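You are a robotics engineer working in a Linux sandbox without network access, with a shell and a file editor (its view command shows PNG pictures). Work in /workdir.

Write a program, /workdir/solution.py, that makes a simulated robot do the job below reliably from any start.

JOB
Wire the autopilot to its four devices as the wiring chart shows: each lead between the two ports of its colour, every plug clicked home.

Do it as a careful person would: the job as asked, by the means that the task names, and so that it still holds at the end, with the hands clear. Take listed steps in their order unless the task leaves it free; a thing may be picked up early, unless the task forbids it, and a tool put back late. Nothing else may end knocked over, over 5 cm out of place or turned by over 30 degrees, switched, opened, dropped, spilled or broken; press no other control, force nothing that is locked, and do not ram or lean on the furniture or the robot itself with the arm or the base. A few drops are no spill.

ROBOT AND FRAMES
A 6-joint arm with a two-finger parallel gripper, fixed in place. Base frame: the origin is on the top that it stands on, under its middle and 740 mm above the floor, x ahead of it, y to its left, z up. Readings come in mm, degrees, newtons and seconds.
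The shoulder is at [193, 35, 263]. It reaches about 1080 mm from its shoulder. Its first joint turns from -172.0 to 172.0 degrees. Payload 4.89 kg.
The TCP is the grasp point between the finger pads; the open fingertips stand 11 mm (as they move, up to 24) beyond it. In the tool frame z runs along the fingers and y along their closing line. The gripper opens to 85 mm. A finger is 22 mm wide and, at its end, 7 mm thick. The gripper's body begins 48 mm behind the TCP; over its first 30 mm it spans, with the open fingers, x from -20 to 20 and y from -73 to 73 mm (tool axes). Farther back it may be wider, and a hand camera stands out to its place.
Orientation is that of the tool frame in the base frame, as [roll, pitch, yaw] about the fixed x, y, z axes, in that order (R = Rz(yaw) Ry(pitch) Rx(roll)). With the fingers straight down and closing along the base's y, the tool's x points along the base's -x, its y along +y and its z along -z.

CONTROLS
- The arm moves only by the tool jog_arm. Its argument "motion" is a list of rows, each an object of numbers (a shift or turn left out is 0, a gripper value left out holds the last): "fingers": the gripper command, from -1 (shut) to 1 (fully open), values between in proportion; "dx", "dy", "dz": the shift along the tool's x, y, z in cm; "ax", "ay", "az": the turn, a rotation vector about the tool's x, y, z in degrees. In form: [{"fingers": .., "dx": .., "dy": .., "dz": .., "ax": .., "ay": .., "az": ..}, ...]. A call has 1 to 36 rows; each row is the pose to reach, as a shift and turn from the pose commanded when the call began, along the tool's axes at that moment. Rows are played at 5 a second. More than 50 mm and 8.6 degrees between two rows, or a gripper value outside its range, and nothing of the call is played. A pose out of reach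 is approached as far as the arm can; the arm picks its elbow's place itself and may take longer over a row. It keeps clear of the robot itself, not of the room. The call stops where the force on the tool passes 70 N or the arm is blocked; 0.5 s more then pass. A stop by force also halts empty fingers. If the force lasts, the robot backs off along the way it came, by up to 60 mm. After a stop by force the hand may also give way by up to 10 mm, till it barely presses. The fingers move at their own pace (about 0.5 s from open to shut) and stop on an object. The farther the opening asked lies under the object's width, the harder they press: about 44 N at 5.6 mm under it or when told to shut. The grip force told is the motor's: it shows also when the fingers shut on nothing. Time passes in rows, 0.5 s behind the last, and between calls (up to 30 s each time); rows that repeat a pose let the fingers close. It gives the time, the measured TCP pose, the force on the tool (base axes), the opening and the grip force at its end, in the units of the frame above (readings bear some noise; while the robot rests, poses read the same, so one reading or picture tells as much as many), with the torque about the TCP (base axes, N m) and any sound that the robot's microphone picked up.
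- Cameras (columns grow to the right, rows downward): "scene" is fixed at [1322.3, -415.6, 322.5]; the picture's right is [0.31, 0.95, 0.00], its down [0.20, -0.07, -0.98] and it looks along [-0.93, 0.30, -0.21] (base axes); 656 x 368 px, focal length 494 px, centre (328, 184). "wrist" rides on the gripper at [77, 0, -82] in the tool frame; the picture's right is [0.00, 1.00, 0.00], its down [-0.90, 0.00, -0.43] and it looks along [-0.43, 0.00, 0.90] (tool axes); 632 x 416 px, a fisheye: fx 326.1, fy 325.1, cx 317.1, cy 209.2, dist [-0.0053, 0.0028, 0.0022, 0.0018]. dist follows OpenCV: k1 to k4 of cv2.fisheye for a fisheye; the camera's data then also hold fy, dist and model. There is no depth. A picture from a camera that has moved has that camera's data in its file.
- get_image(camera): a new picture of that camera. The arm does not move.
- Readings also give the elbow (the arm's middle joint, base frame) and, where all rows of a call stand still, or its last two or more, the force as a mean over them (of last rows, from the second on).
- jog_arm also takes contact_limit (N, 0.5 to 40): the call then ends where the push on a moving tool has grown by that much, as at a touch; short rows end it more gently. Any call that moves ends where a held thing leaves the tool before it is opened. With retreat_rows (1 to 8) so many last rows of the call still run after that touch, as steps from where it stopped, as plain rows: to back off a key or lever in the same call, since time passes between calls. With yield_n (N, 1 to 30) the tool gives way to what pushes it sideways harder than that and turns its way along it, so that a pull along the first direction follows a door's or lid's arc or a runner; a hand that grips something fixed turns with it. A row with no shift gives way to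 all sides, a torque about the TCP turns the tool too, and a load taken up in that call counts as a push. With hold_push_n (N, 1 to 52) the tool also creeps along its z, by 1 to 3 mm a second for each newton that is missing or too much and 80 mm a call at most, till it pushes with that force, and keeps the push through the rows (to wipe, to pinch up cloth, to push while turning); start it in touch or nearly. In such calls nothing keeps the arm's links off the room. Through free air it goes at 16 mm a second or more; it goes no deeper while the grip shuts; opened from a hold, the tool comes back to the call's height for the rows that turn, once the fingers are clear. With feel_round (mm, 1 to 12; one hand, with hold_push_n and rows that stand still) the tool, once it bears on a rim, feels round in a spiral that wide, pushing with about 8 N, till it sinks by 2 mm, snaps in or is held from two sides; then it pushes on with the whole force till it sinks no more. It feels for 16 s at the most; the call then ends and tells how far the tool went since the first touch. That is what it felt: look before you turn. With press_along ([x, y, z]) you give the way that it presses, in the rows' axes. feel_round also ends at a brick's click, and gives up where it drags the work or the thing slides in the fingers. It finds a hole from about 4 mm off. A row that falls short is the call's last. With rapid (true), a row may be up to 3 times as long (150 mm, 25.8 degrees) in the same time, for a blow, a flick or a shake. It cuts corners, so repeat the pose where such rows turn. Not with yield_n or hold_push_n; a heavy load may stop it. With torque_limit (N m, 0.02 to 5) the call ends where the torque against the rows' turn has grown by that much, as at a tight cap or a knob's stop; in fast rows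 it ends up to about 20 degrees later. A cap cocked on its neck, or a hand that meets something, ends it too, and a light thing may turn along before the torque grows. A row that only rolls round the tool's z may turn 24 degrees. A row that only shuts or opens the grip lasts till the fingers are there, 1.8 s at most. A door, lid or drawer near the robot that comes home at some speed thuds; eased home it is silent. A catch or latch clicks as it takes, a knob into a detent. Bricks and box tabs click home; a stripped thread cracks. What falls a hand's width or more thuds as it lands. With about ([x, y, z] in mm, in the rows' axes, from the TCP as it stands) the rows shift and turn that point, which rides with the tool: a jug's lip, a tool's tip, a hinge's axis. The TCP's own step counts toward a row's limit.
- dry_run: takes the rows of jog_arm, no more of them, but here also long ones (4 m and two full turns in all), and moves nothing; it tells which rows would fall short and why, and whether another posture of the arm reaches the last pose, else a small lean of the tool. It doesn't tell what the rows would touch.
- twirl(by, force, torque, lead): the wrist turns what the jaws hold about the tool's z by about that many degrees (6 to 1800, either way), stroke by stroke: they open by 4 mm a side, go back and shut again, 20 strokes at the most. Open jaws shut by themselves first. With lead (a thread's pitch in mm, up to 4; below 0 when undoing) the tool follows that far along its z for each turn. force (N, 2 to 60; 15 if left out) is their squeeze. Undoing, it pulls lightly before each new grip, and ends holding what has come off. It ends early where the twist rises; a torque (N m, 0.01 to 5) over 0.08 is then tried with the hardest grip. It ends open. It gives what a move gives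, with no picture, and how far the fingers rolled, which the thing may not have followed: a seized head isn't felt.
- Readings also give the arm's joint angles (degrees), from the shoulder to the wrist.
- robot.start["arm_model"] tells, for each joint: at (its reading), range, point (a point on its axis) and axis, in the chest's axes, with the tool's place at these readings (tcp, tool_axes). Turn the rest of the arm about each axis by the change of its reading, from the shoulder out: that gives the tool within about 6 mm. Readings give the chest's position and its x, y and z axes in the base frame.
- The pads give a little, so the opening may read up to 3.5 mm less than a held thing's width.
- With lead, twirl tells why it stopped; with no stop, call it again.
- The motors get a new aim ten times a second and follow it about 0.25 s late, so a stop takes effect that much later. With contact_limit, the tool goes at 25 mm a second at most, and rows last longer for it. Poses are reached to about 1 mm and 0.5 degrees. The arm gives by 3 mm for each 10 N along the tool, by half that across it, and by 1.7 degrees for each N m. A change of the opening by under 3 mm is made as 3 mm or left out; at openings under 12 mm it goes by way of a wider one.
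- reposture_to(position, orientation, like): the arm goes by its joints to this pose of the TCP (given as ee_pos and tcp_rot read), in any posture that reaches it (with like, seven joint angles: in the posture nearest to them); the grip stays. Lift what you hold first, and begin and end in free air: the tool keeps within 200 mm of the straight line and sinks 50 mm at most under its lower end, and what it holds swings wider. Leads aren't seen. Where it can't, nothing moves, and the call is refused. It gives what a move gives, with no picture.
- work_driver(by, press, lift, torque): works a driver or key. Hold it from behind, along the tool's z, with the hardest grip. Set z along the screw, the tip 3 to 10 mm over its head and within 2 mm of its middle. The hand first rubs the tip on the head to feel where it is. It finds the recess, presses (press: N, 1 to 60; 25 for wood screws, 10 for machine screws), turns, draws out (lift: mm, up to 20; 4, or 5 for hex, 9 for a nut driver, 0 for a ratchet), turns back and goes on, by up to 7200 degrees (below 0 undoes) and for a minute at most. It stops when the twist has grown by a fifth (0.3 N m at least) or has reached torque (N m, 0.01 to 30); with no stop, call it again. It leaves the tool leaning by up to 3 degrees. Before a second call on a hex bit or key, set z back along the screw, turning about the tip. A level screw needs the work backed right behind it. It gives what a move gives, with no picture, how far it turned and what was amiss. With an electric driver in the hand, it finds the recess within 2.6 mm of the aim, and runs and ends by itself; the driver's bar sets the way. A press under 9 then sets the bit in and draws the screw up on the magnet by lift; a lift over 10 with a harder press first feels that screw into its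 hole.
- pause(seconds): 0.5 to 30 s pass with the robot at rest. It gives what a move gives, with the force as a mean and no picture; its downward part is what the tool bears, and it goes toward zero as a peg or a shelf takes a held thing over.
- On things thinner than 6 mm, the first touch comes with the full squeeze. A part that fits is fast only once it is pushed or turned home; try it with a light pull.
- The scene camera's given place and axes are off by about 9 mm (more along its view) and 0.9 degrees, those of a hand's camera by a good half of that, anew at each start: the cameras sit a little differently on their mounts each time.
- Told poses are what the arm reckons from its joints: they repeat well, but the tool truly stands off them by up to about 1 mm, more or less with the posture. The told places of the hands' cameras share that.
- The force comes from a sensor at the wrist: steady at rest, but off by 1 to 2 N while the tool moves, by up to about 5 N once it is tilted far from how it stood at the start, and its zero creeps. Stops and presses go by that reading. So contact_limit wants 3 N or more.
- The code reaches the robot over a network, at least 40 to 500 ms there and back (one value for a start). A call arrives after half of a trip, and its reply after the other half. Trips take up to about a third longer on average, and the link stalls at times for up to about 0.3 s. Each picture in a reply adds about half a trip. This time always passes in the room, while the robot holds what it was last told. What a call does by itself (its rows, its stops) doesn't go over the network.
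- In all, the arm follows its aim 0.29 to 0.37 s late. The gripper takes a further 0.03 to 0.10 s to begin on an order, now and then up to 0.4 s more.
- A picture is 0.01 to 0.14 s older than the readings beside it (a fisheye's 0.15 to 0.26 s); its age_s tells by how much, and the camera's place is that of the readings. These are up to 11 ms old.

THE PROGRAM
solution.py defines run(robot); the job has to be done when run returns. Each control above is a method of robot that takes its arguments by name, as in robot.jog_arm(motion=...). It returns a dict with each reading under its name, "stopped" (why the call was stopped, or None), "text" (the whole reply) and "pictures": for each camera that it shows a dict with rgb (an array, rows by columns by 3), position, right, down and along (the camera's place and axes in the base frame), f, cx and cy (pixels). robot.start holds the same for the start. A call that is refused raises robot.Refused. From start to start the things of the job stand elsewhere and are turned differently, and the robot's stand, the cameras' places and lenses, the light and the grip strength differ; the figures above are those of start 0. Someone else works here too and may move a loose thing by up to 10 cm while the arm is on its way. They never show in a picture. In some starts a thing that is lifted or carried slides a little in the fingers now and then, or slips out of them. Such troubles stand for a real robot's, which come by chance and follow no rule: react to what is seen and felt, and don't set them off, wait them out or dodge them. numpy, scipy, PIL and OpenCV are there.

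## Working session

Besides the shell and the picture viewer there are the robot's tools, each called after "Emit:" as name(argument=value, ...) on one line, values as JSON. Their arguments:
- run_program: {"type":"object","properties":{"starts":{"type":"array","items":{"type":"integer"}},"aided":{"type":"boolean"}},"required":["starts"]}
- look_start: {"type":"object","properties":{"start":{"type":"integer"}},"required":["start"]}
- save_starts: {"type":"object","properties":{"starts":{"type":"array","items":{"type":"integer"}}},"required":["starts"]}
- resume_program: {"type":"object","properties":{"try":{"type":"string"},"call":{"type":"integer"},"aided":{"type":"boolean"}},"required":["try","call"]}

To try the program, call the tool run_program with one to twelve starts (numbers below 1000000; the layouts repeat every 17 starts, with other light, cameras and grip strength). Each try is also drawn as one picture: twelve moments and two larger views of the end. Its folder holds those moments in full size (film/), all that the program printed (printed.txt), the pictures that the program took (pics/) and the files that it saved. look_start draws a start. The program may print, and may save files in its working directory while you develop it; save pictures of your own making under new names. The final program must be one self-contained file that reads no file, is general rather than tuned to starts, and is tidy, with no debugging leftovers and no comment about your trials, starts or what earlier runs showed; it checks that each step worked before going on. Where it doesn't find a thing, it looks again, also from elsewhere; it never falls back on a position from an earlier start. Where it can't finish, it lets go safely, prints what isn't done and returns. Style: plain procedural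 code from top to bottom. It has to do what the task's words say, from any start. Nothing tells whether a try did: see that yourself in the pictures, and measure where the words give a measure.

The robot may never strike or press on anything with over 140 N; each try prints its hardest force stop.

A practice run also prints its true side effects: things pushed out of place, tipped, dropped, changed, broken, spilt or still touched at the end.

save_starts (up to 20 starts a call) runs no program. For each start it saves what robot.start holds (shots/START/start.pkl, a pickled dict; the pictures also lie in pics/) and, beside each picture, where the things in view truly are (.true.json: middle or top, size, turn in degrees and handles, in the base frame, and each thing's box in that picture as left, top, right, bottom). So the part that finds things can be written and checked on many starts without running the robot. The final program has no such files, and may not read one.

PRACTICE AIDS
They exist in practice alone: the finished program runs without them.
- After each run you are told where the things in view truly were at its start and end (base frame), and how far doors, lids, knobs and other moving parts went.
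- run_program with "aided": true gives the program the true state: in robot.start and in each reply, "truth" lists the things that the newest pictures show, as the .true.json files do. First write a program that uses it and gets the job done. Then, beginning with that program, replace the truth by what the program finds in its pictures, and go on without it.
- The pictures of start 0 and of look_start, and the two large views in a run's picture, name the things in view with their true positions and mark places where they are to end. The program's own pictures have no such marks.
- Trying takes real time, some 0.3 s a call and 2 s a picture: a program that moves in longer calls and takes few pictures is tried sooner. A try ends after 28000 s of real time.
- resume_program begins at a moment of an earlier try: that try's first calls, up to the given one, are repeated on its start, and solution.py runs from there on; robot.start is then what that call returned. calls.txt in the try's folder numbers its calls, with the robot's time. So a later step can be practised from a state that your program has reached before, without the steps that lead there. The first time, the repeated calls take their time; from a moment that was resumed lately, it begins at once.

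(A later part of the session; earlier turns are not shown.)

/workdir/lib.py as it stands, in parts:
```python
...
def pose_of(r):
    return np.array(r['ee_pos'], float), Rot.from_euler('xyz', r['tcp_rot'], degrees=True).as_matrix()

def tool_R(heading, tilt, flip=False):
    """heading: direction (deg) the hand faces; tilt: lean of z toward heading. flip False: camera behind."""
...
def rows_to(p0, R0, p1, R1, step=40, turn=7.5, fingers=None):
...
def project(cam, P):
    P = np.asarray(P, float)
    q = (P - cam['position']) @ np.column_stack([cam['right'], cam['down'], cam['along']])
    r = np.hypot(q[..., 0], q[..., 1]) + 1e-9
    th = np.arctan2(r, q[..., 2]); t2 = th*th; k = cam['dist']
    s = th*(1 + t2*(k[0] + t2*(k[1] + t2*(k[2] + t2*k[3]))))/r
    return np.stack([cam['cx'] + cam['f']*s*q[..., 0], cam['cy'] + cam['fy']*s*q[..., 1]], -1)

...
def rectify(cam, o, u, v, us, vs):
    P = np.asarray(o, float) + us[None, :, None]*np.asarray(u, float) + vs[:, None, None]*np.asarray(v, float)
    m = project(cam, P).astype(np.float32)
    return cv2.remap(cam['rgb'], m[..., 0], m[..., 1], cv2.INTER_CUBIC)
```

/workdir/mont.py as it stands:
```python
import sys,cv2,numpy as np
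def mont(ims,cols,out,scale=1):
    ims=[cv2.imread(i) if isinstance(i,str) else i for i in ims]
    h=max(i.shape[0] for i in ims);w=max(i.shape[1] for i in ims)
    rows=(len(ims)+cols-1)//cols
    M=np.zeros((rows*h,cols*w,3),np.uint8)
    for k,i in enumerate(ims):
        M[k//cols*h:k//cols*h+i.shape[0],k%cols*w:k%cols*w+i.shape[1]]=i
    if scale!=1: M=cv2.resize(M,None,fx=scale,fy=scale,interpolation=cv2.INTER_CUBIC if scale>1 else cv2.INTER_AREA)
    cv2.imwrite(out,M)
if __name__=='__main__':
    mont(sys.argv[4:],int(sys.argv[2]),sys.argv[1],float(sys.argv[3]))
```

View /workdir/tmp/a.png

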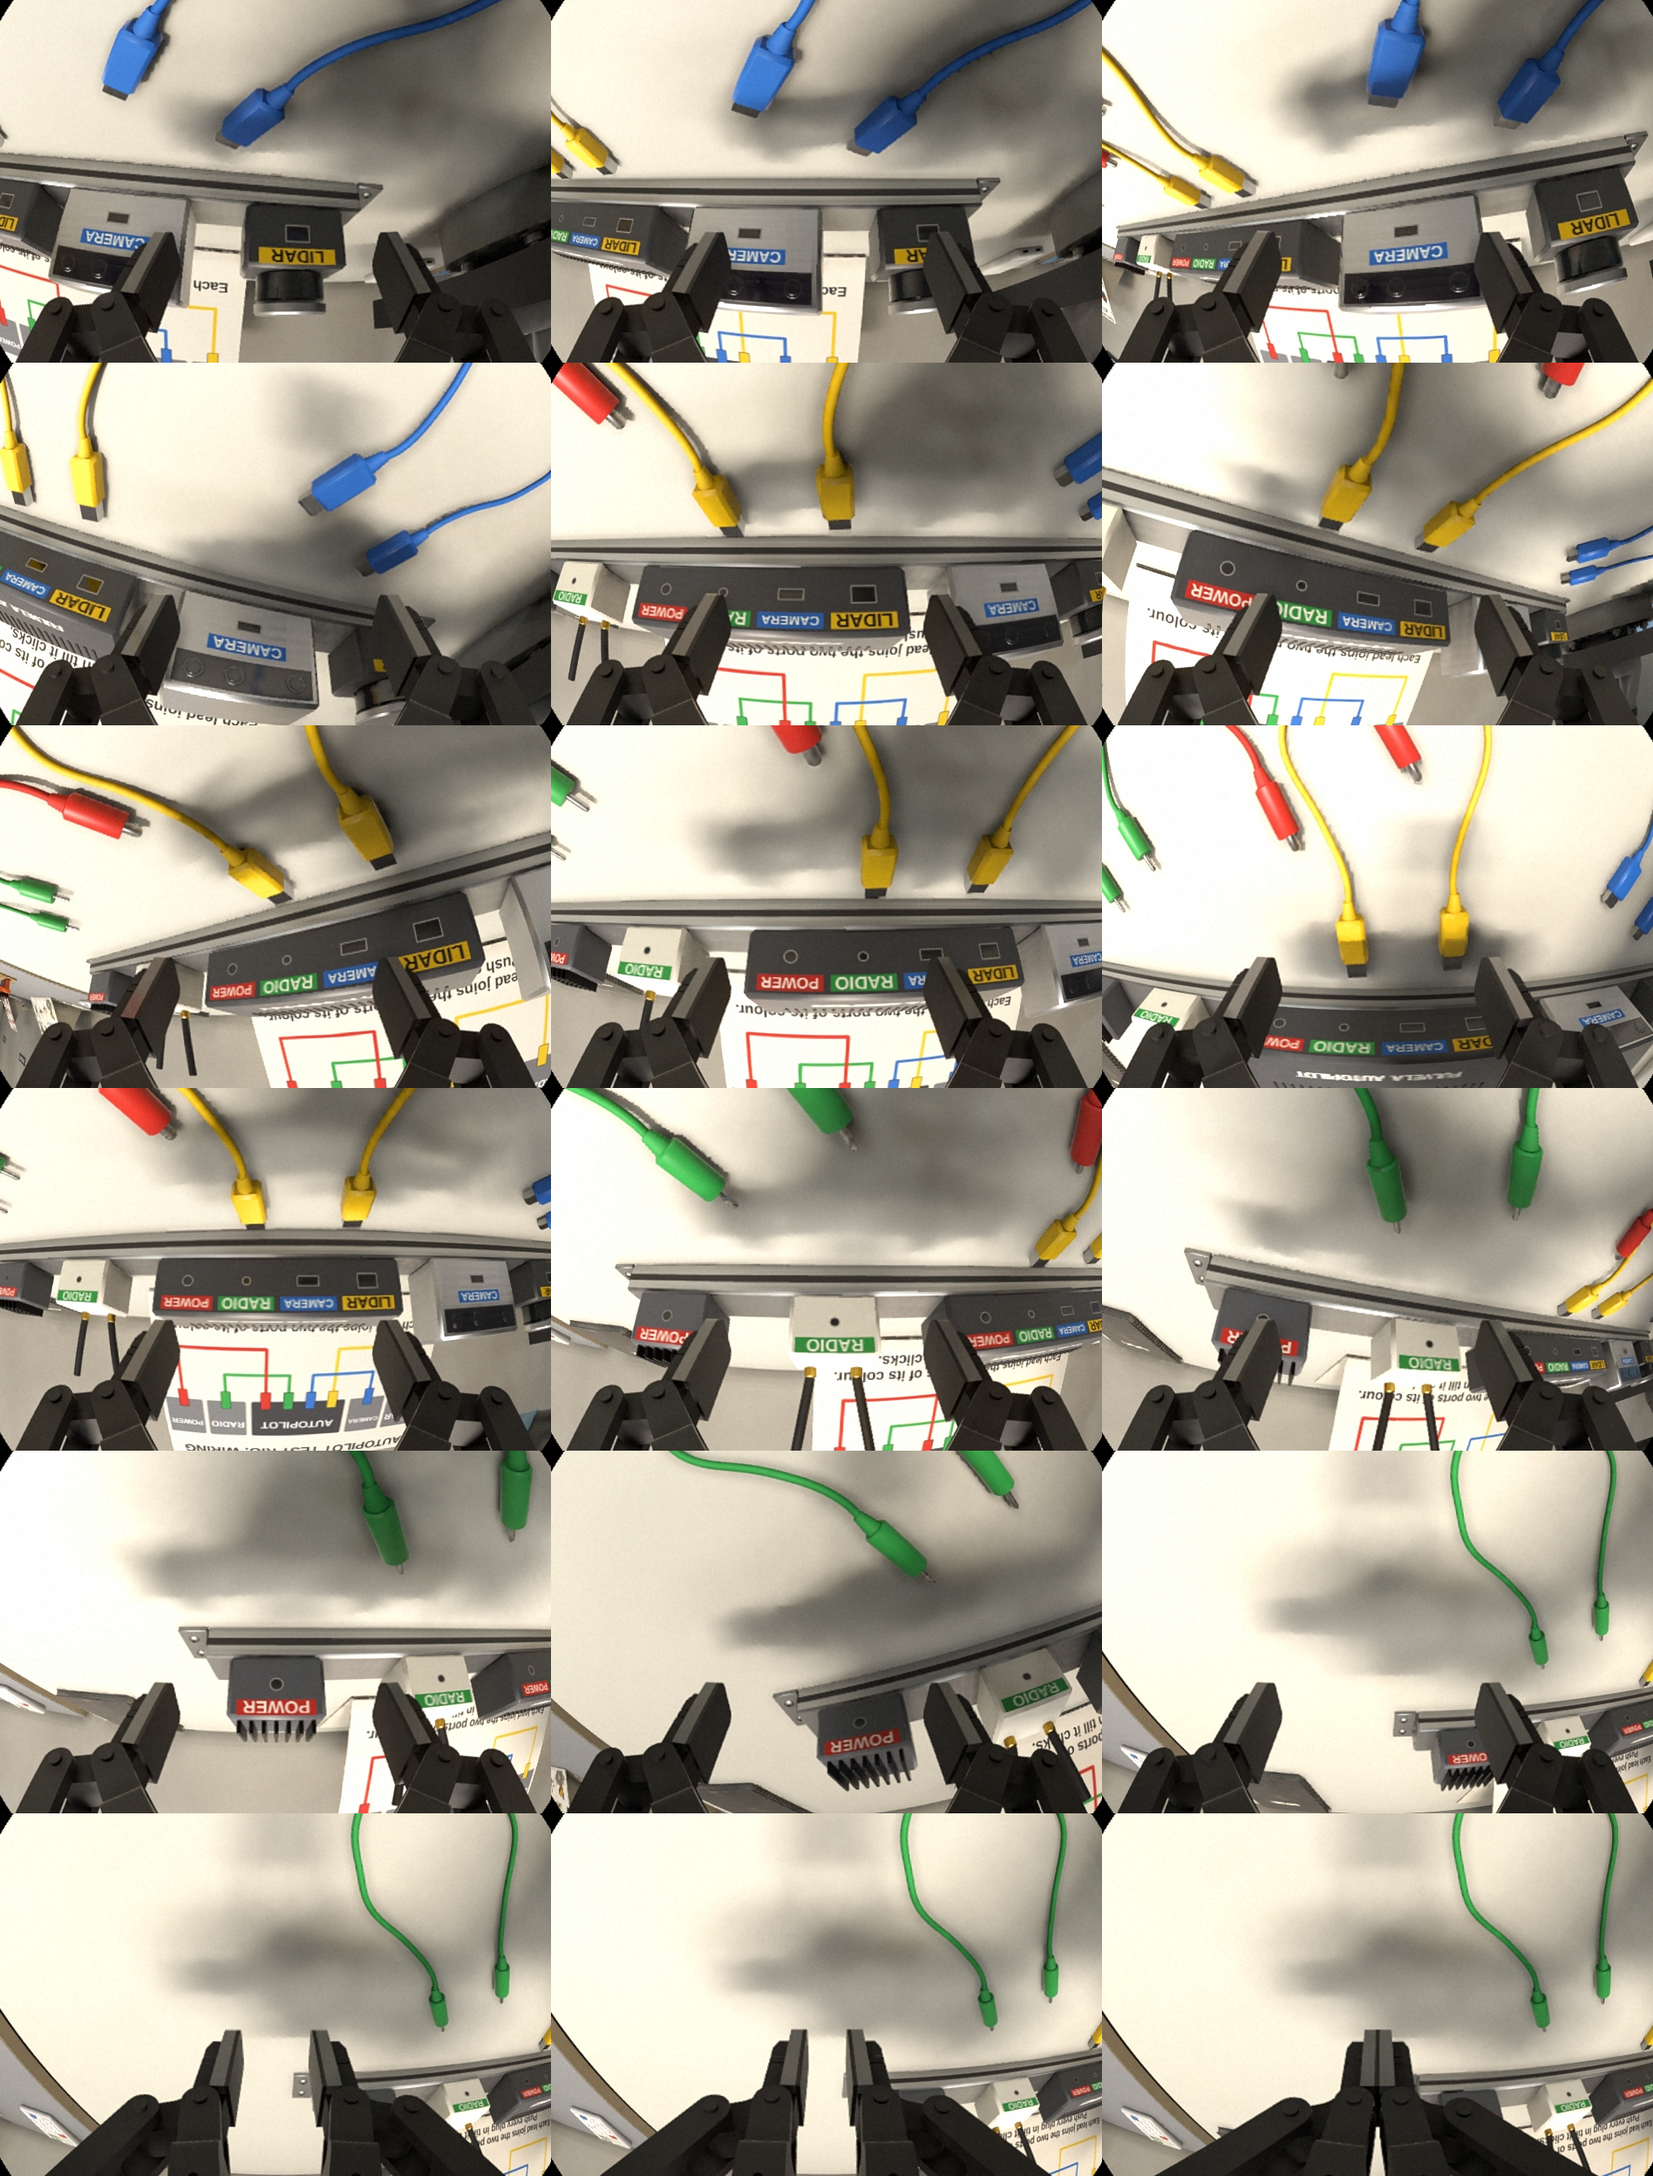

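View /workdir/tmp/b.png

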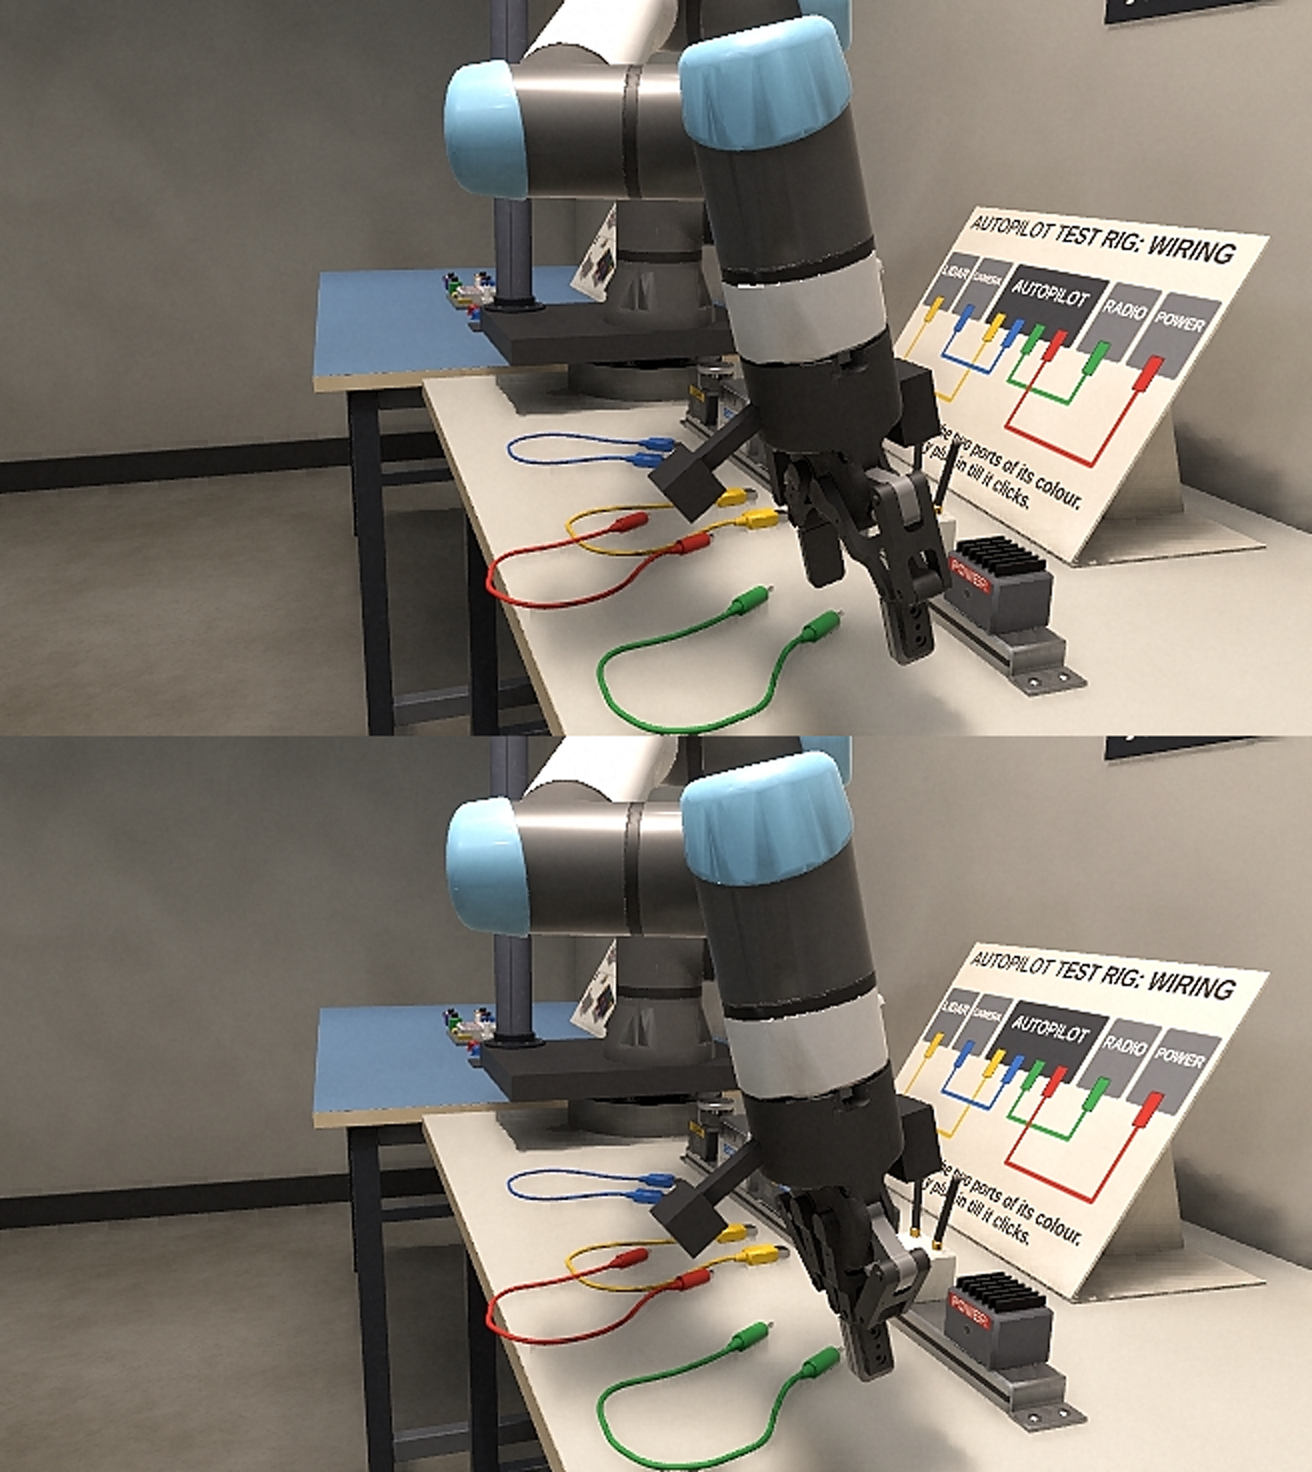

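```bash
cd /workdir; cat > t2.py <<'E'
from lib import *
from scipy.optimize import least_squares
L=pickle.load(open('runs/004_start0/log.pkl','rb'))
C=[b['pictures']['wrist'] for a,b in L if 'wrist' in b['pictures']][:16]
def corr(cam,x):
    A=np.column_stack([cam['right'],cam['down'],cam['along']])
    c=dict(cam); c['position']=cam['position']+A@x[:3]
    B=A@Rot.from_rotvec(x[3:6],degrees=True).as_matrix()
    c['right'],c['down'],c['along']=B.T
    if len(x)>6:
        c['f']=cam['f']+x[6]; c['fy']=cam['fy']+x[6]
    return c
X=[280.2,385.6,481,521,561,601,696,801]
P=np.array([[x,-27,55.5] for x in X]+[[x,-27,41] for x in X])
he=np.zeros(6)
fm=(C[0]['rgb'].max(2)<0)
med=np.percentile(np.stack([c['rgb'].max(2) for c in C]),90,axis=0)
fm=cv2.dilate((med<95).astype(np.uint8),np.ones((5,5)))>0
cv2.imwrite('tmp/fm.png',fm*255)
res=0.2
for it in range(3):
    obs=[]
    for j,p in enumerate(P):
        w,h=(20,7) if j<8 else (9,7)
        us=np.arange(-w-4,w+4+.01,res); vs=np.arange(-h-4,h+4+.01,res)
        cand=[]
        for i,c0 in enumerate(C):
            c=corr(c0,he)
            q=project(c,p+np.array([[a,0,b] for a in np.linspace(-w,w,9) for b in(-h,h)]))
            if q.min()<3 or q[:,0].max()>628 or q[:,1].max()>412: continue
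            if fm[q[:,1].astype(int),q[:,0].astype(int)].any(): continue
            d=p-c['position']; sc=d[1]/np.linalg.norm(d)**2
            if sc<1/330: continue
            cand.append((sc,i,rectify(c,p,[1,0,0],[0,0,-1],us,vs).astype(np.float32)))
        cand.sort(key=lambda t:-t[0])
        n=int(4/res)
        T=cand[0][2][n:-n,n:-n]
        for sc,i,im in cand:
            m=cv2.matchTemplate(im,T,cv2.TM_CCOEFF_NORMED); _,v,_,(a,b)=cv2.minMaxLoc(m)
            if v<0.8 or not(0<a<2*n and 0<b<2*n): continue
            da=(m[b,a-1]-m[b,a+1])/2/(m[b,a-1]+m[b,a+1]-2*m[b,a]); db=(m[b-1,a]-m[b+1,a])/2/(m[b-1,a]+m[b+1,a]-2*m[b,a])
            obs.append((i,j,project(corr(C[i],he),p+[(a+da-n)*res,0,-(b+db-n)*res])))
    def f(x):
        Q=x[6:].reshape(-1,3); cs=[corr(c,x[:6]) for c in C]
        return np.concatenate([project(cs[i],Q[j])-uv for i,j,uv in obs]+[(Q-P).ravel()*1e-3])
    r=least_squares(f,np.r_[he,P.ravel()],loss='soft_l1',f_scale=0.5)
    he=r.x[:6]; P=r.x[6:].reshape(-1,3)
    print(len(obs),he.round(2),np.sqrt(np.mean(r.fun**2)))
    print('sd',np.sqrt(np.diag(np.linalg.inv(r.jac.T@r.jac)))[:9].round(2)*0.3)
print(P.round(2))
e=r.fun[:2*len(obs)].reshape(-1,2)
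for i in range(len(C)):
    k=[n for n,o in enumerate(obs) if o[0]==i]
    if k: print(i,len(k),e[k].mean(0).round(2),e[k].std(0).round(2))
pickle.dump((he,P),open('tmp/he0.pkl','wb'))
y=P[:,1].mean()
ims=[]
for j,i in [(0,1),(1,3),(2,5),(3,5),(4,8),(5,8),(6,11),(7,13)]:
    us=np.arange(-25,25,0.1); vs=np.arange(-30,20,0.1)
    im=rectify(corr(C[i],he),[round(P[8+j,0]),P[8+j,1],40],[1,0,0],[0,0,-1],us,vs)[...,::-1].copy()
    for k in range(0,500,50):
        im[k,::4]=(0,255,255); im[::4,k]=(0,255,255)
    ims.append(im)
from mont import mont
mont(ims,4,'tmp/a.png')
E
python3 t2.py
```

```text
72 [ 1.36  1.23  2.27 -0.16 -0.18 -0.06] 0.16301533638291962
sd [0.249 0.285 0.15  0.081 0.045 0.021 0.501 1.167 0.417]
72 [ 1.36  1.23  2.27 -0.16 -0.18 -0.06] 0.16314865437035897
sd [0.249 0.285 0.15  0.081 0.045 0.021 0.498 1.167 0.417]
72 [ 1.37  1.23  2.27 -0.16 -0.18 -0.06] 0.16324065460147283
sd [0.249 0.285 0.15  0.081 0.045 0.021 0.498 1.167 0.417]
[[278.5  -23.27  55.72]
 [385.5  -24.61  55.91]
 [480.28 -24.23  55.72]
 [520.09 -24.11  56.05]
 [559.99 -24.26  55.8 ]
 [600.23 -24.04  55.73]
 [694.96 -24.29  55.93]
 [799.86 -24.38  55.72]
 [278.69 -23.86  41.34]
 [385.2  -24.72  41.52]
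 [481.67 -24.48  41.5 ]
 [521.62 -24.26  41.67]
 [558.5  -24.47  40.84]
 [598.84 -24.56  40.66]
 [695.1  -24.57  41.72]
 [800.02 -24.47  40.92]]
1 3 [-0.17  0.02] [0.24 0.12]
2 3 [ 0.13 -0.14] [0.06 0.05]
3 4 [ 0.05 -0.07] [0.11 0.02]
4 5 [-0.18  0.24] [0.05 0.07]
5 7 [-0.1  -0.03] [0.08 0.09]
6 6 [ 0.05 -0.18] [0.07 0.1 ]
7 6 [-0.07  0.3 ] [0.07 0.08]
8 7 [-0.    0.02] [0.06 0.06]
9 4 [-0.11 -0.19] [0.07 0.11]
10 12 [ 0.27 -0.06] [0.1  0.05]
11 6 [-0.12  0.14] [0.14 0.08]
12 2 [-0.11  0.49] [0.02 0.06]
13 3 [ 0.07 -0.3 ] [0.06 0.13]
14 4 [-0.11 -0.14] [0.04 0.26][ WARN:0@0.818] global loadsave.cpp:1063 imwrite_ Unsupported depth image for selected encoder is fallbacked to CV_8U.
```

View /workdir/tmp/a.png

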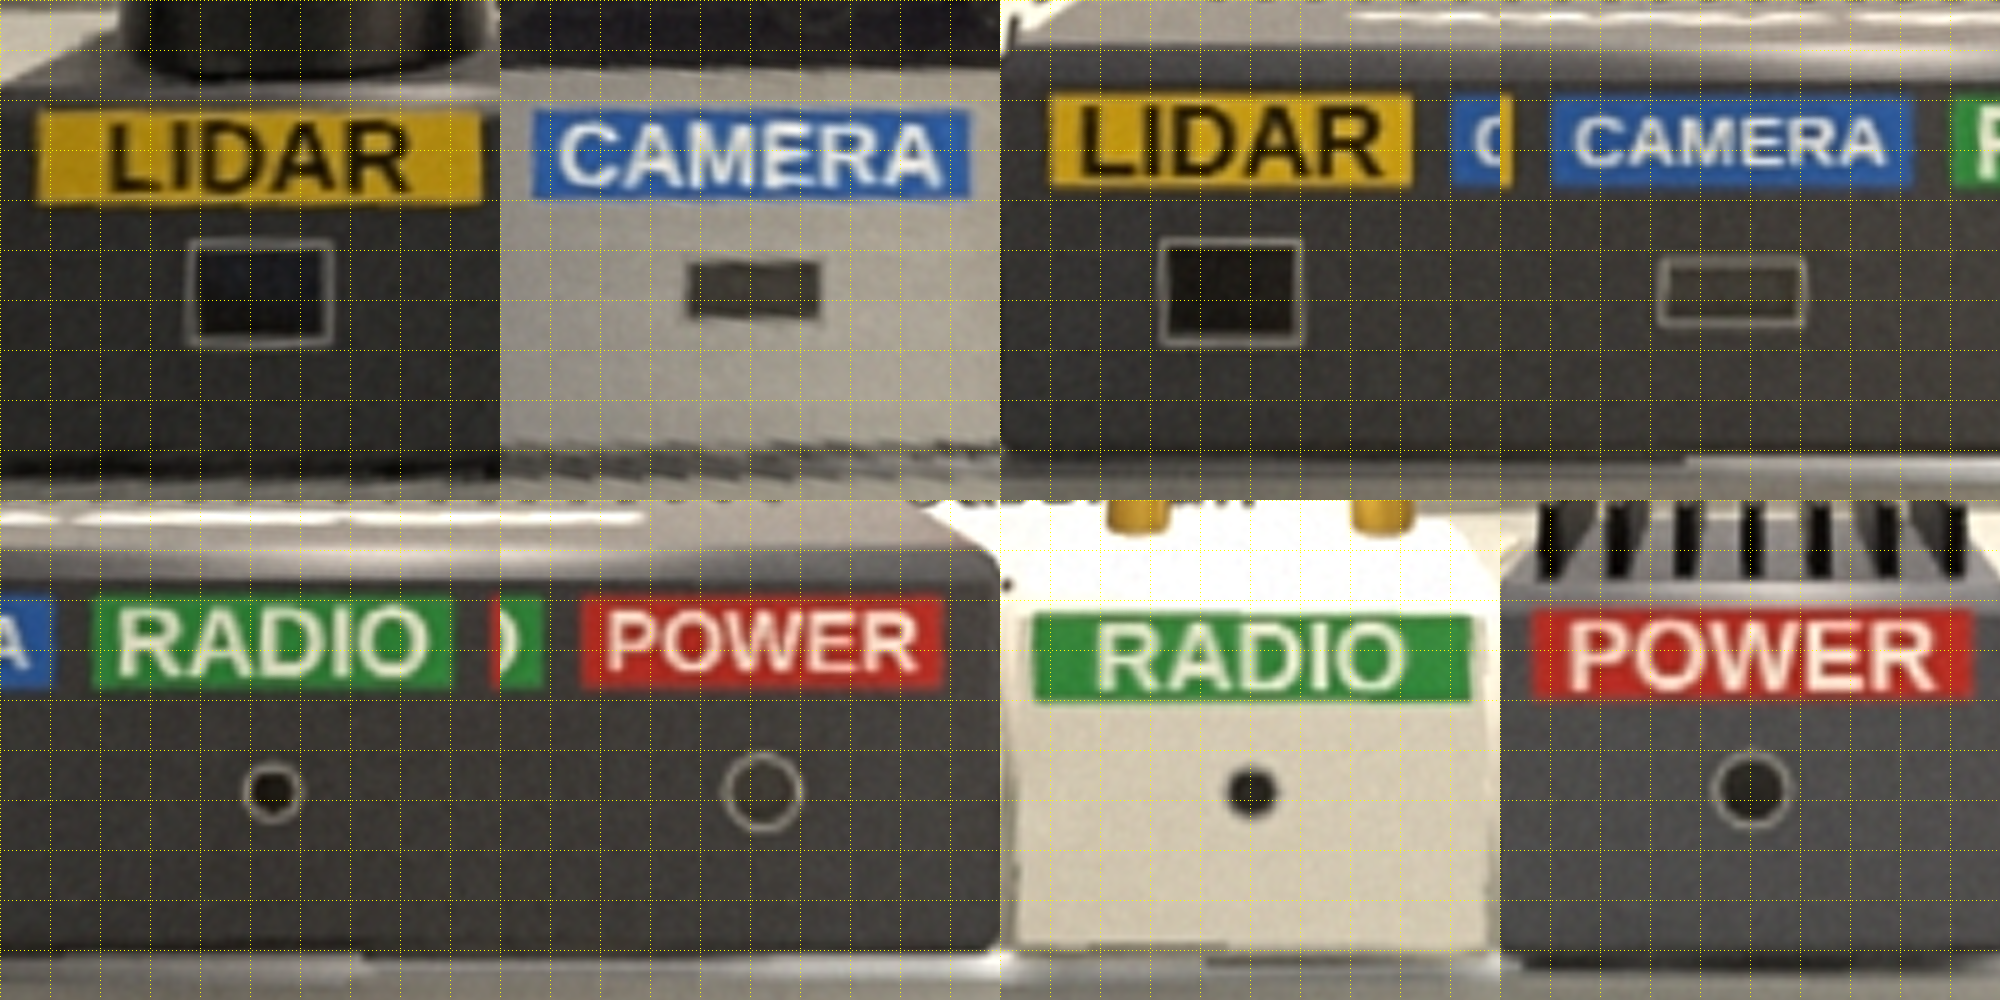

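```bash
cd /workdir; cat >> lib.py <<'E'

def corr(cam,x):
    A=np.column_stack([cam['right'],cam['down'],cam['along']])
    c=dict(cam); c['position']=cam['position']+A@x[:3]
    B=A@Rot.from_rotvec(x[3:6],degrees=True).as_matrix()
    c['right'],c['down'],c['along']=B.T
    return c
E
cat > explore3.py <<'E'
def run(robot):
    S = {'r': robot.start}
    log = []
    def go(p, R, fingers=None, **k):
        p0, R0 = pose_of(S['r'])
        rows = rows_to(p0, R0, p, R, fingers=fingers)
        S['r'] = robot.jog_arm(motion=rows, **k)
        a = S['r']
        S['r'] = robot.pause(seconds=0.5)
    def snap(c='wrist'):
        r = robot.get_image(camera=c)
        log.append((S['r'], r))
    go([550, -200, 300], tool_R(90, 0))
    for x,y,yaw in [(495,-69,5),(364,-109,-31),(703,-137,31),(592,-142,23)]:
        for dh,t,d in [(0,-20,40),(0,0,50),(-70,10,20),(-70,-20,40)]:
            h=90+yaw+dh
            f=np.array([np.cos(np.radians(h)),np.sin(np.radians(h)),0])
            R=tool_R(h,t)
            p=np.array([x,y,0])+f*(d-30)+[0,0,35]
            go(p,R); snap()
        go(p+[0,0,60],R)
    pickle.dump(log, open('log.pkl', 'wb'))
E
sed -i 's/for dh,t,d in .*/for dh,t,d in [(0,-10,30),(0,15,30),(-60,15,30),(-60,0,30)]:/; s/\[0,0,35\]/[0,0,45]/; s/(495,-69,5)/(495,-69,5)/' explore3.py
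sed -i 's/p=np.array(\[x,y,0\])+f\*(d-30)+\[0,0,45\]/p=np.array([x,y,0])+f*(0 if x==495 else 30)+[0,0,(85 if x==495 and (dh or t<0) else 35)]/' explore3.py
cat lib.py explore3.py > solution.py
```

```text
(no output)
```

Emit:
run_program(starts=[0])

```text
start 0: the program ran to its end; ended at 94 s after 58 calls; force stops 0; side effects: none; picture: runs/005_start0/film.png
truly, at the start (base frame, mm): yellow lead middle [534.0, -171.0, 3.0]; yellow plug middle [495.0, -69.0, 7.0], turned 5.0 degrees; yellow plug middle [555.0, -63.0, 7.0], turned 4.0 degrees; blue lead middle [286.0, -183.0, 3.0]; blue plug middle [313.0, -79.0, 6.0], turned -31.0 degrees; blue plug middle [364.0, -109.0, 6.0], turned -31.0 degrees; green lead middle [784.0, -212.0, 3.0]; green plug middle [703.0, -137.0, 7.0], turned 31.0 degrees; green plug middle [754.0, -105.0, 7.0], turned 31.0 degrees; red lead middle [608.0, -254.0, 3.0]; red plug middle [531.0, -177.0, 7.0], turned 28.0 degrees; red plug middle [592.0, -142.0, 7.0], turned 23.0 degrees
truly, at the end (base frame, mm): yellow lead middle [534.0, -171.0, 3.0]; yellow plug middle [495.0, -69.0, 7.0], turned 5.0 degrees; yellow plug middle [555.0, -63.0, 7.0], turned 4.0 degrees; blue lead middle [286.0, -183.0, 3.0]; blue plug middle [313.0, -79.0, 6.0], turned -31.0 degrees; blue plug middle [364.0, -109.0, 6.0], turned -31.0 degrees; green lead middle [784.0, -212.0, 3.0]; green plug middle [703.0, -137.0, 7.0], turned 31.0 degrees; green plug middle [754.0, -105.0, 7.0], turned 31.0 degrees; red lead middle [608.0, -254.0, 3.0]; red plug middle [531.0, -177.0, 7.0], turned 28.0 degrees; red plug middle [592.0, -142.0, 7.0], turned 23.0 degrees; wiring chart middle [509.0, 248.0, 133.0], turned -4.0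 degrees
```

```bash
cd /workdir; cat > t3.py <<'E'
from lib import *
from mont import mont
L=pickle.load(open('runs/005_start0/log.pkl','rb'))
he,P=pickle.load(open('tmp/he0.pkl','rb'))
ims=[]
for k,(x,y,yaw) in enumerate([(495,-69,5),(364,-109,-31),(703,-137,31),(592,-142,23)]):
    for i in range(4):
        c=corr(L[k*4+i][1]['pictures']['wrist'],he)
        h=np.radians(90+yaw); f=np.array([np.cos(h),np.sin(h),0]); l=np.array([f[1],-f[0],0])
        im=rectify(c,[x,y,6.5],f,l,np.arange(-40,35,1/6),np.arange(-20,20,1/6))[...,::-1].copy()
        im[::30,::3]=(255,0,255); im[::3,::30]=(255,0,255); im[:,240]=(0,0,0); im[120]=0
        d=c['position']-[x,y,6.5]
        cv2.putText(im,str(np.round([d@f,d@l,d[2]])),(5,20),0,.6,(0,0,0),2)
        ims.append(im)
mont(ims,4,'tmp/a.png')
E
python3 t3.py
```

```text
(no output)
```

View /workdir/tmp/a.png

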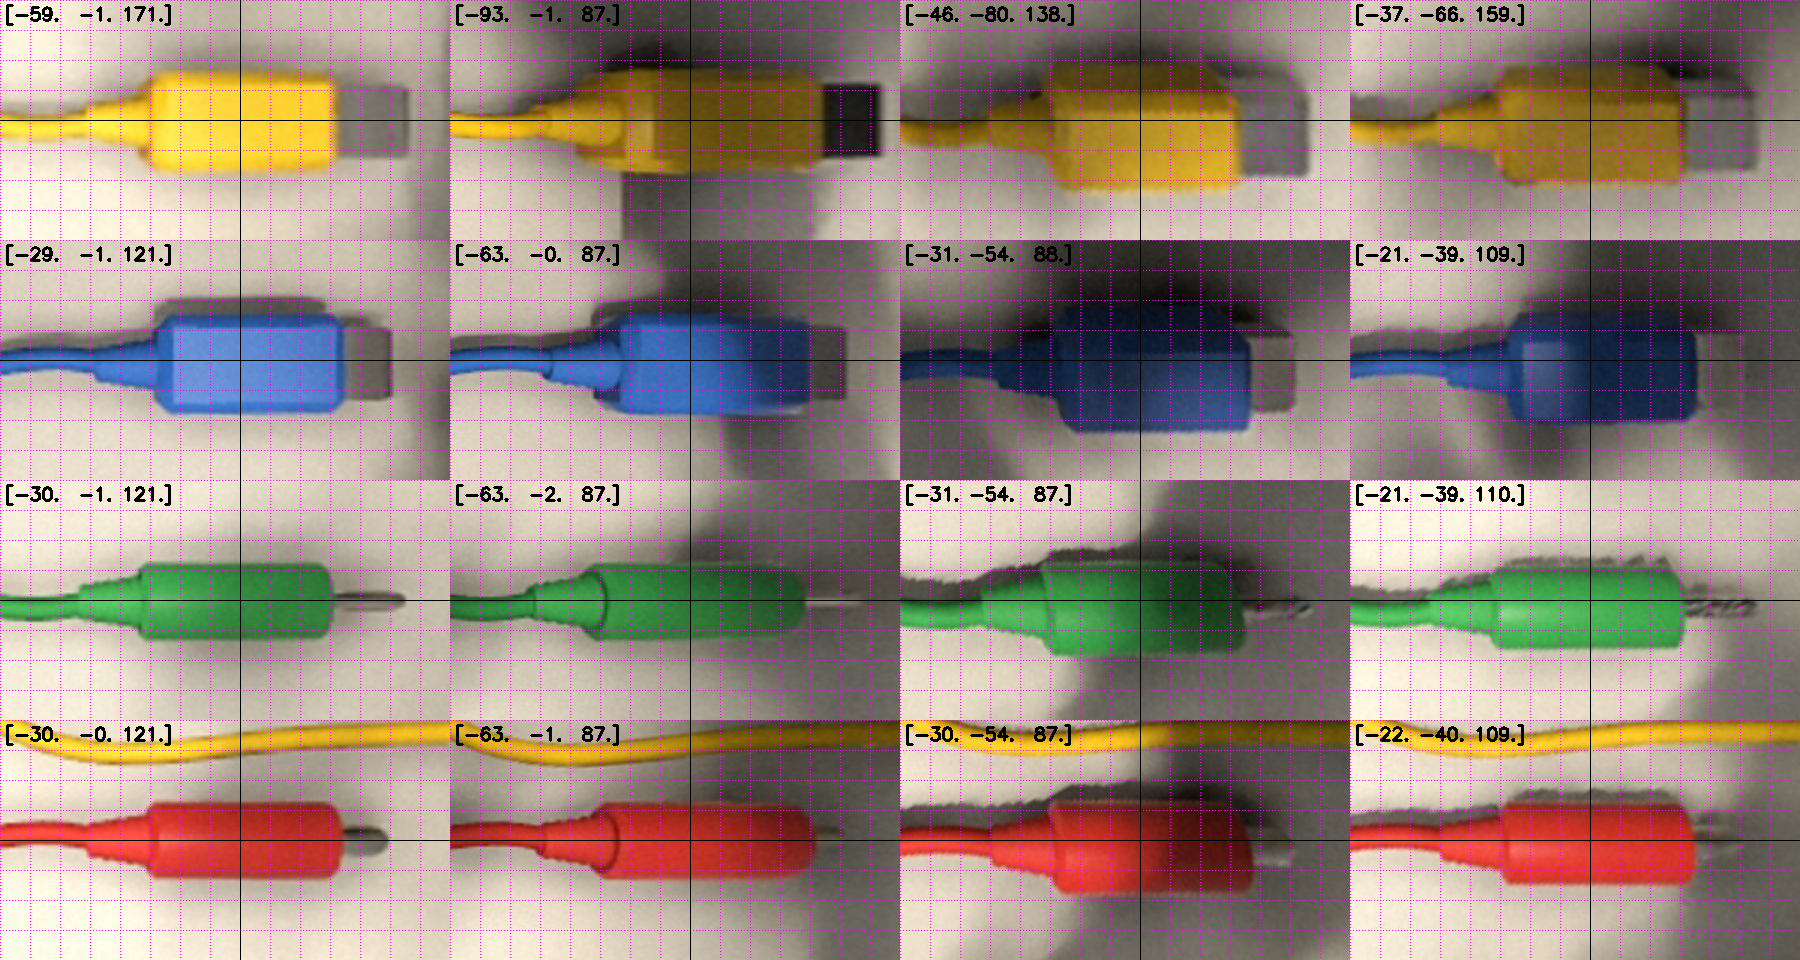

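```bash
cd /workdir; cat > explore4.py <<'E'
def run(robot):
    S = {'r': robot.start}
    S['cmd'] = pose_of(robot.start)
    log = []
    def brief(tag, r):
        extra=[l for l in r['text'].split('\n') if not l.split(':')[0] in ('clock','ee_pos','tcp_rot','wrist_force','moment','grip_width','gripper_force','joint angles','elbow',"joints allow a turn about the tool's z of",'chest position','chest axes')]
        print(tag, r['clock'], r['ee_pos'], r['tcp_rot'], 'F', r['wrist_force'], 'M', r['moment'], 'w', r['grip_width'], r['gripper_force'], extra, [k for k in r if k not in robot.start and 'joints' not in k])
    def go(p, R, fingers=None, step=40, hold=1, **k):
        p0, R0 = S['cmd']
        rows = rows_to(p0, R0, p, R, fingers=fingers, step=step)
        rows += [rows[-1]]*hold
        S['r'] = r = robot.jog_arm(motion=rows, **k)
        S['cmd'] = (np.array(p, float), R)
        if r['stopped']:
            d = np.array(p)-p0; a = np.clip((np.array(r['ee_pos'])-p0)@d/(d@d), 0, 1)
            S['cmd'] = (p0+a*d, R)
        brief('go %s' % np.round(p, 1), r)
        return r
    def snap(c='wrist'):
        r = robot.get_image(camera=c)
        log.append((S['r'], r))
    def op(w): return w/42.5-1
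    T = 15
    go([550, -200, 300], tool_R(90, 0))
    for (x,y,yaw,off,tip,w),px in [((495,-69,5,-1.5,13,16),280.0),((364,-109,-31,.5,9,16),385.3),((703,-137,31,-2,14,13),695.1),((592,-142,23,0,10,13),800.1)]:
        h = 90+yaw
        f = np.array([np.cos(np.radians(h)), np.sin(np.radians(h)), 0])
        R = tool_R(h, T)
        B = np.array([x, y, 0]) + off*f
        p = B + [0, 0, 4.0] - 24*R[:, 2]
        go(p+[0, 0, 60], R, fingers=op(w+14))
        go(p+[0, 0, 15], R); snap()
        go(p, R, step=5)
        go(p, R, fingers=-1, hold=3); snap()
        go(p+[0, 0, 60], R, step=15); snap()
        R = tool_R(90, T); f = np.array([0, 1., 0])
        home = np.array([px, -24.3, 40.8]) - 15*f + [0, 0, 4.0-6.5] - 24*R[:, 2]
        pre = home - f*(tip+4)
        go(pre - 15*f + [0, 0, 20], R, step=20)
        go(pre, R, step=10)
        for k in range(2):
            e = pre - S['r']['ee_pos']
            go(S['cmd'][0]+e, R)
        snap()
        for k in range(30):
            r = go(S['cmd'][0]+f*1.0, R)
            if abs(r['wrist_force'][1]) > 32 or r['stopped']: break
        snap()
        back = pre.copy(); back[1] = r['ee_pos'][1]
        go(S['cmd'][0]-f*(S['cmd'][0][1]-r['ee_pos'][1]), R)
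        go(S['cmd'][0], R, fingers=op(w+10), hold=3); snap()
        go(S['cmd'][0]+[0, -10, 60], R, step=15); snap()
    snap('scene')
    pickle.dump(log, open('log.pkl', 'wb'))
E
cat lib.py explore4.py > solution.py
```

```text
(no output)
```

Emit:
run_program(starts=[0])

```text
start 0: the program ran to its end; ended at 322 s after 196 calls; force stops 0; side effects: none; picture: runs/006_start0/film.png
truly, at the start (base frame, mm): yellow lead middle [534.0, -171.0, 3.0]; yellow plug middle [495.0, -69.0, 7.0], turned 5.0 degrees; yellow plug middle [555.0, -63.0, 7.0], turned 4.0 degrees; blue lead middle [286.0, -183.0, 3.0]; blue plug middle [313.0, -79.0, 6.0], turned -31.0 degrees; blue plug middle [364.0, -109.0, 6.0], turned -31.0 degrees; green lead middle [784.0, -212.0, 3.0]; green plug middle [703.0, -137.0, 7.0], turned 31.0 degrees; green plug middle [754.0, -105.0, 7.0], turned 31.0 degrees; red lead middle [608.0, -254.0, 3.0]; red plug middle [531.0, -177.0, 7.0], turned 28.0 degrees; red plug middle [592.0, -142.0, 7.0], turned 23.0 degrees
truly, at the end (base frame, mm): yellow lead middle [414.0, -179.0, 5.0]; yellow plug middle [282.0, -121.0, 12.0], turned 38.0 degrees; yellow plug middle [539.0, -67.0, 7.0], turned -51.0 degrees; blue lead middle [286.0, -183.0, 3.0]; blue plug middle [312.0, -78.0, 6.0], turned -30.0 degrees; blue plug middle [364.0, -109.0, 6.0], turned -31.0 degrees; green lead middle [784.0, -212.0, 3.0]; green plug middle [703.0, -137.0, 7.0], turned 31.0 degrees; green plug middle [754.0, -105.0, 7.0], turned 31.0 degrees; red lead middle [570.0, -246.0, 4.0]; red plug middle [462.0, -163.0, 7.0], turned 43.0 degrees; red plug middle [592.0, -141.0, 7.0], turned 17.0 degrees
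1.   26.3   2.7] 287.7 [800.6, -44.4, 61.5] [179.9, 15.0, -89.7] F [0.0, 0.3, 0.6] M [-0.03, 0.0, 0.0] w 0.0 35.4 [] []
go [781.   27.3   2.7] 289.3 [800.1, -43.1, 61.2] [179.9, 15.0, -89.7] F [0.3, 0.1, 0.3] M [0.01, 0.04, 0.01] w 0.0 34.8 [] []
go [781.   28.3   2.7] 290.9 [800.7, -42.0, 61.3] [179.9, 15.0, -89.7] F [0.3, -0.2, 0.7] M [0.02, 0.04, 0.0] w 0.0 35.4 [] []
go [781.   29.3   2.7] 292.6 [799.9, -41.0, 61.6] [179.9, 15.0, -89.7] F [0.7, -0.6, 0.4] M [-0.01, 0.04, 0.0] w 0.0 35.5 [] []
go [781.   30.3   2.7] 294.2 [799.9, -40.9, 61.6] [179.9, 14.9, -89.7] F [-0.5, -3.1, 0.7] M [0.01, 0.07, 0.01] w 0.0 35.2 [] []
go [781.   31.3   2.7] 295.8 [799.9, -40.8, 61.6] [179.8, 14.7, -89.7] F [-1.9, -5.6, 0.7] M [-0.04, 0.06, 0.03] w 0.0 35.0 [] []
go [781.   32.3   2.7] 297.4 [799.9, -40.7, 61.7] [179.9, 14.6, -89.8] F [0.6, -8.5, 0.5] M [-0.11, 0.08, -0.01] w 0.0 35.7 [] []
go [781.   33.3   2.7] 299.0 [799.9, -40.7, 61.7] [179.9, 14.4, -89.8] F [-0.4, -11.0, 0.7] M [-0.2, 0.07, 0.0] w 0.0 35.7 [] []
go [781.   34.3   2.7] 300.6 [799.9, -40.6, 61.8] [179.8, 14.3, -89.8] F [-1.9, -13.4, 0.7] M [-0.25, 0.04, 0.02] w 0.0 35.0 [] []
go [781.   35.3   2.7] 302.2 [799.9, -40.5, 61.8] [179.9, 14.1, -89.8] F [0.4, -16.8, 0.7] M [-0.31, 0.08, -0.01] w 0.0 35.1 [] []
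go [781.   36.3   2.7] 303.8 [799.9, -40.5, 61.9] [179.9, 14.0, -89.8] F [-0.5, -19.5, 0.6] M [-0.34, 0.11, 0.02] w 0.0 35.3 [] []
go [781.   37.3   2.7] 305.4 [799.7, -40.4, 61.8] [179.9, 13.9, -89.8] F [-2.6, -21.3, 1.1] M [-0.4, 0.09, 0.04] w 0.0 35.3 [] []
go [781.   38.3   2.7] 307.0 [799.7, -40.4, 61.8] [179.9, 13.7, -89.9] F [-0.5, -24.4, 0.4] M [-0.49, 0.11, 0.01] w 0.0 35.2 [] []
go [781.   39.3   2.7] 308.6 [799.7, -40.3, 61.9] [179.9, 13.6, -89.9] F [-1.9, -26.9, 0.9] M [-0.53, -0.03, 0.04] w 0.0 35.4 [] []
go [781.   40.3   2.7] 310.2 [799.7, -40.3, 61.9] [179.9, 13.5, -89.9] F [-2.6, -29.4, 0.8] M [-0.53, 0.09, 0.05] w 0.0 34.7 [] []
go [781.   41.3   2.7] 311.8 [799.7, -40.2, 61.9] [179.8, 13.4, -89.9] F [-3.9, -31.8, 0.3] M [-0.55, 0.08, 0.07] w 0.0 35.1 [] []
go [781.  -40.2   2.7] 314.7 [800.2, -110.1, 60.8] [179.9, 15.1, -89.7] F [0.3, 0.3, 0.7] M [-0.05, 0.05, 0.01] w 0.0 35.7 [] []
go [781.  -40.2   2.7] 316.9 [800.3, -109.9, 60.8] [179.9, 15.0, -89.7] F [0.3, 0.7, 0.9] M [-0.1, 0.05, 0.01] w 22.8 0.1 ['mean force: [0.34, 0.35, 0.76]'] ['mean force']
go [781.  -50.2  62.7] 320.1 [800.2, -119.2, 121.1] [179.9, 15.0, -89.7] F [0.5, 0.6, 0.3] M [-0.07, 0.08, -0.01] w 22.8 0.1 [] []
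```

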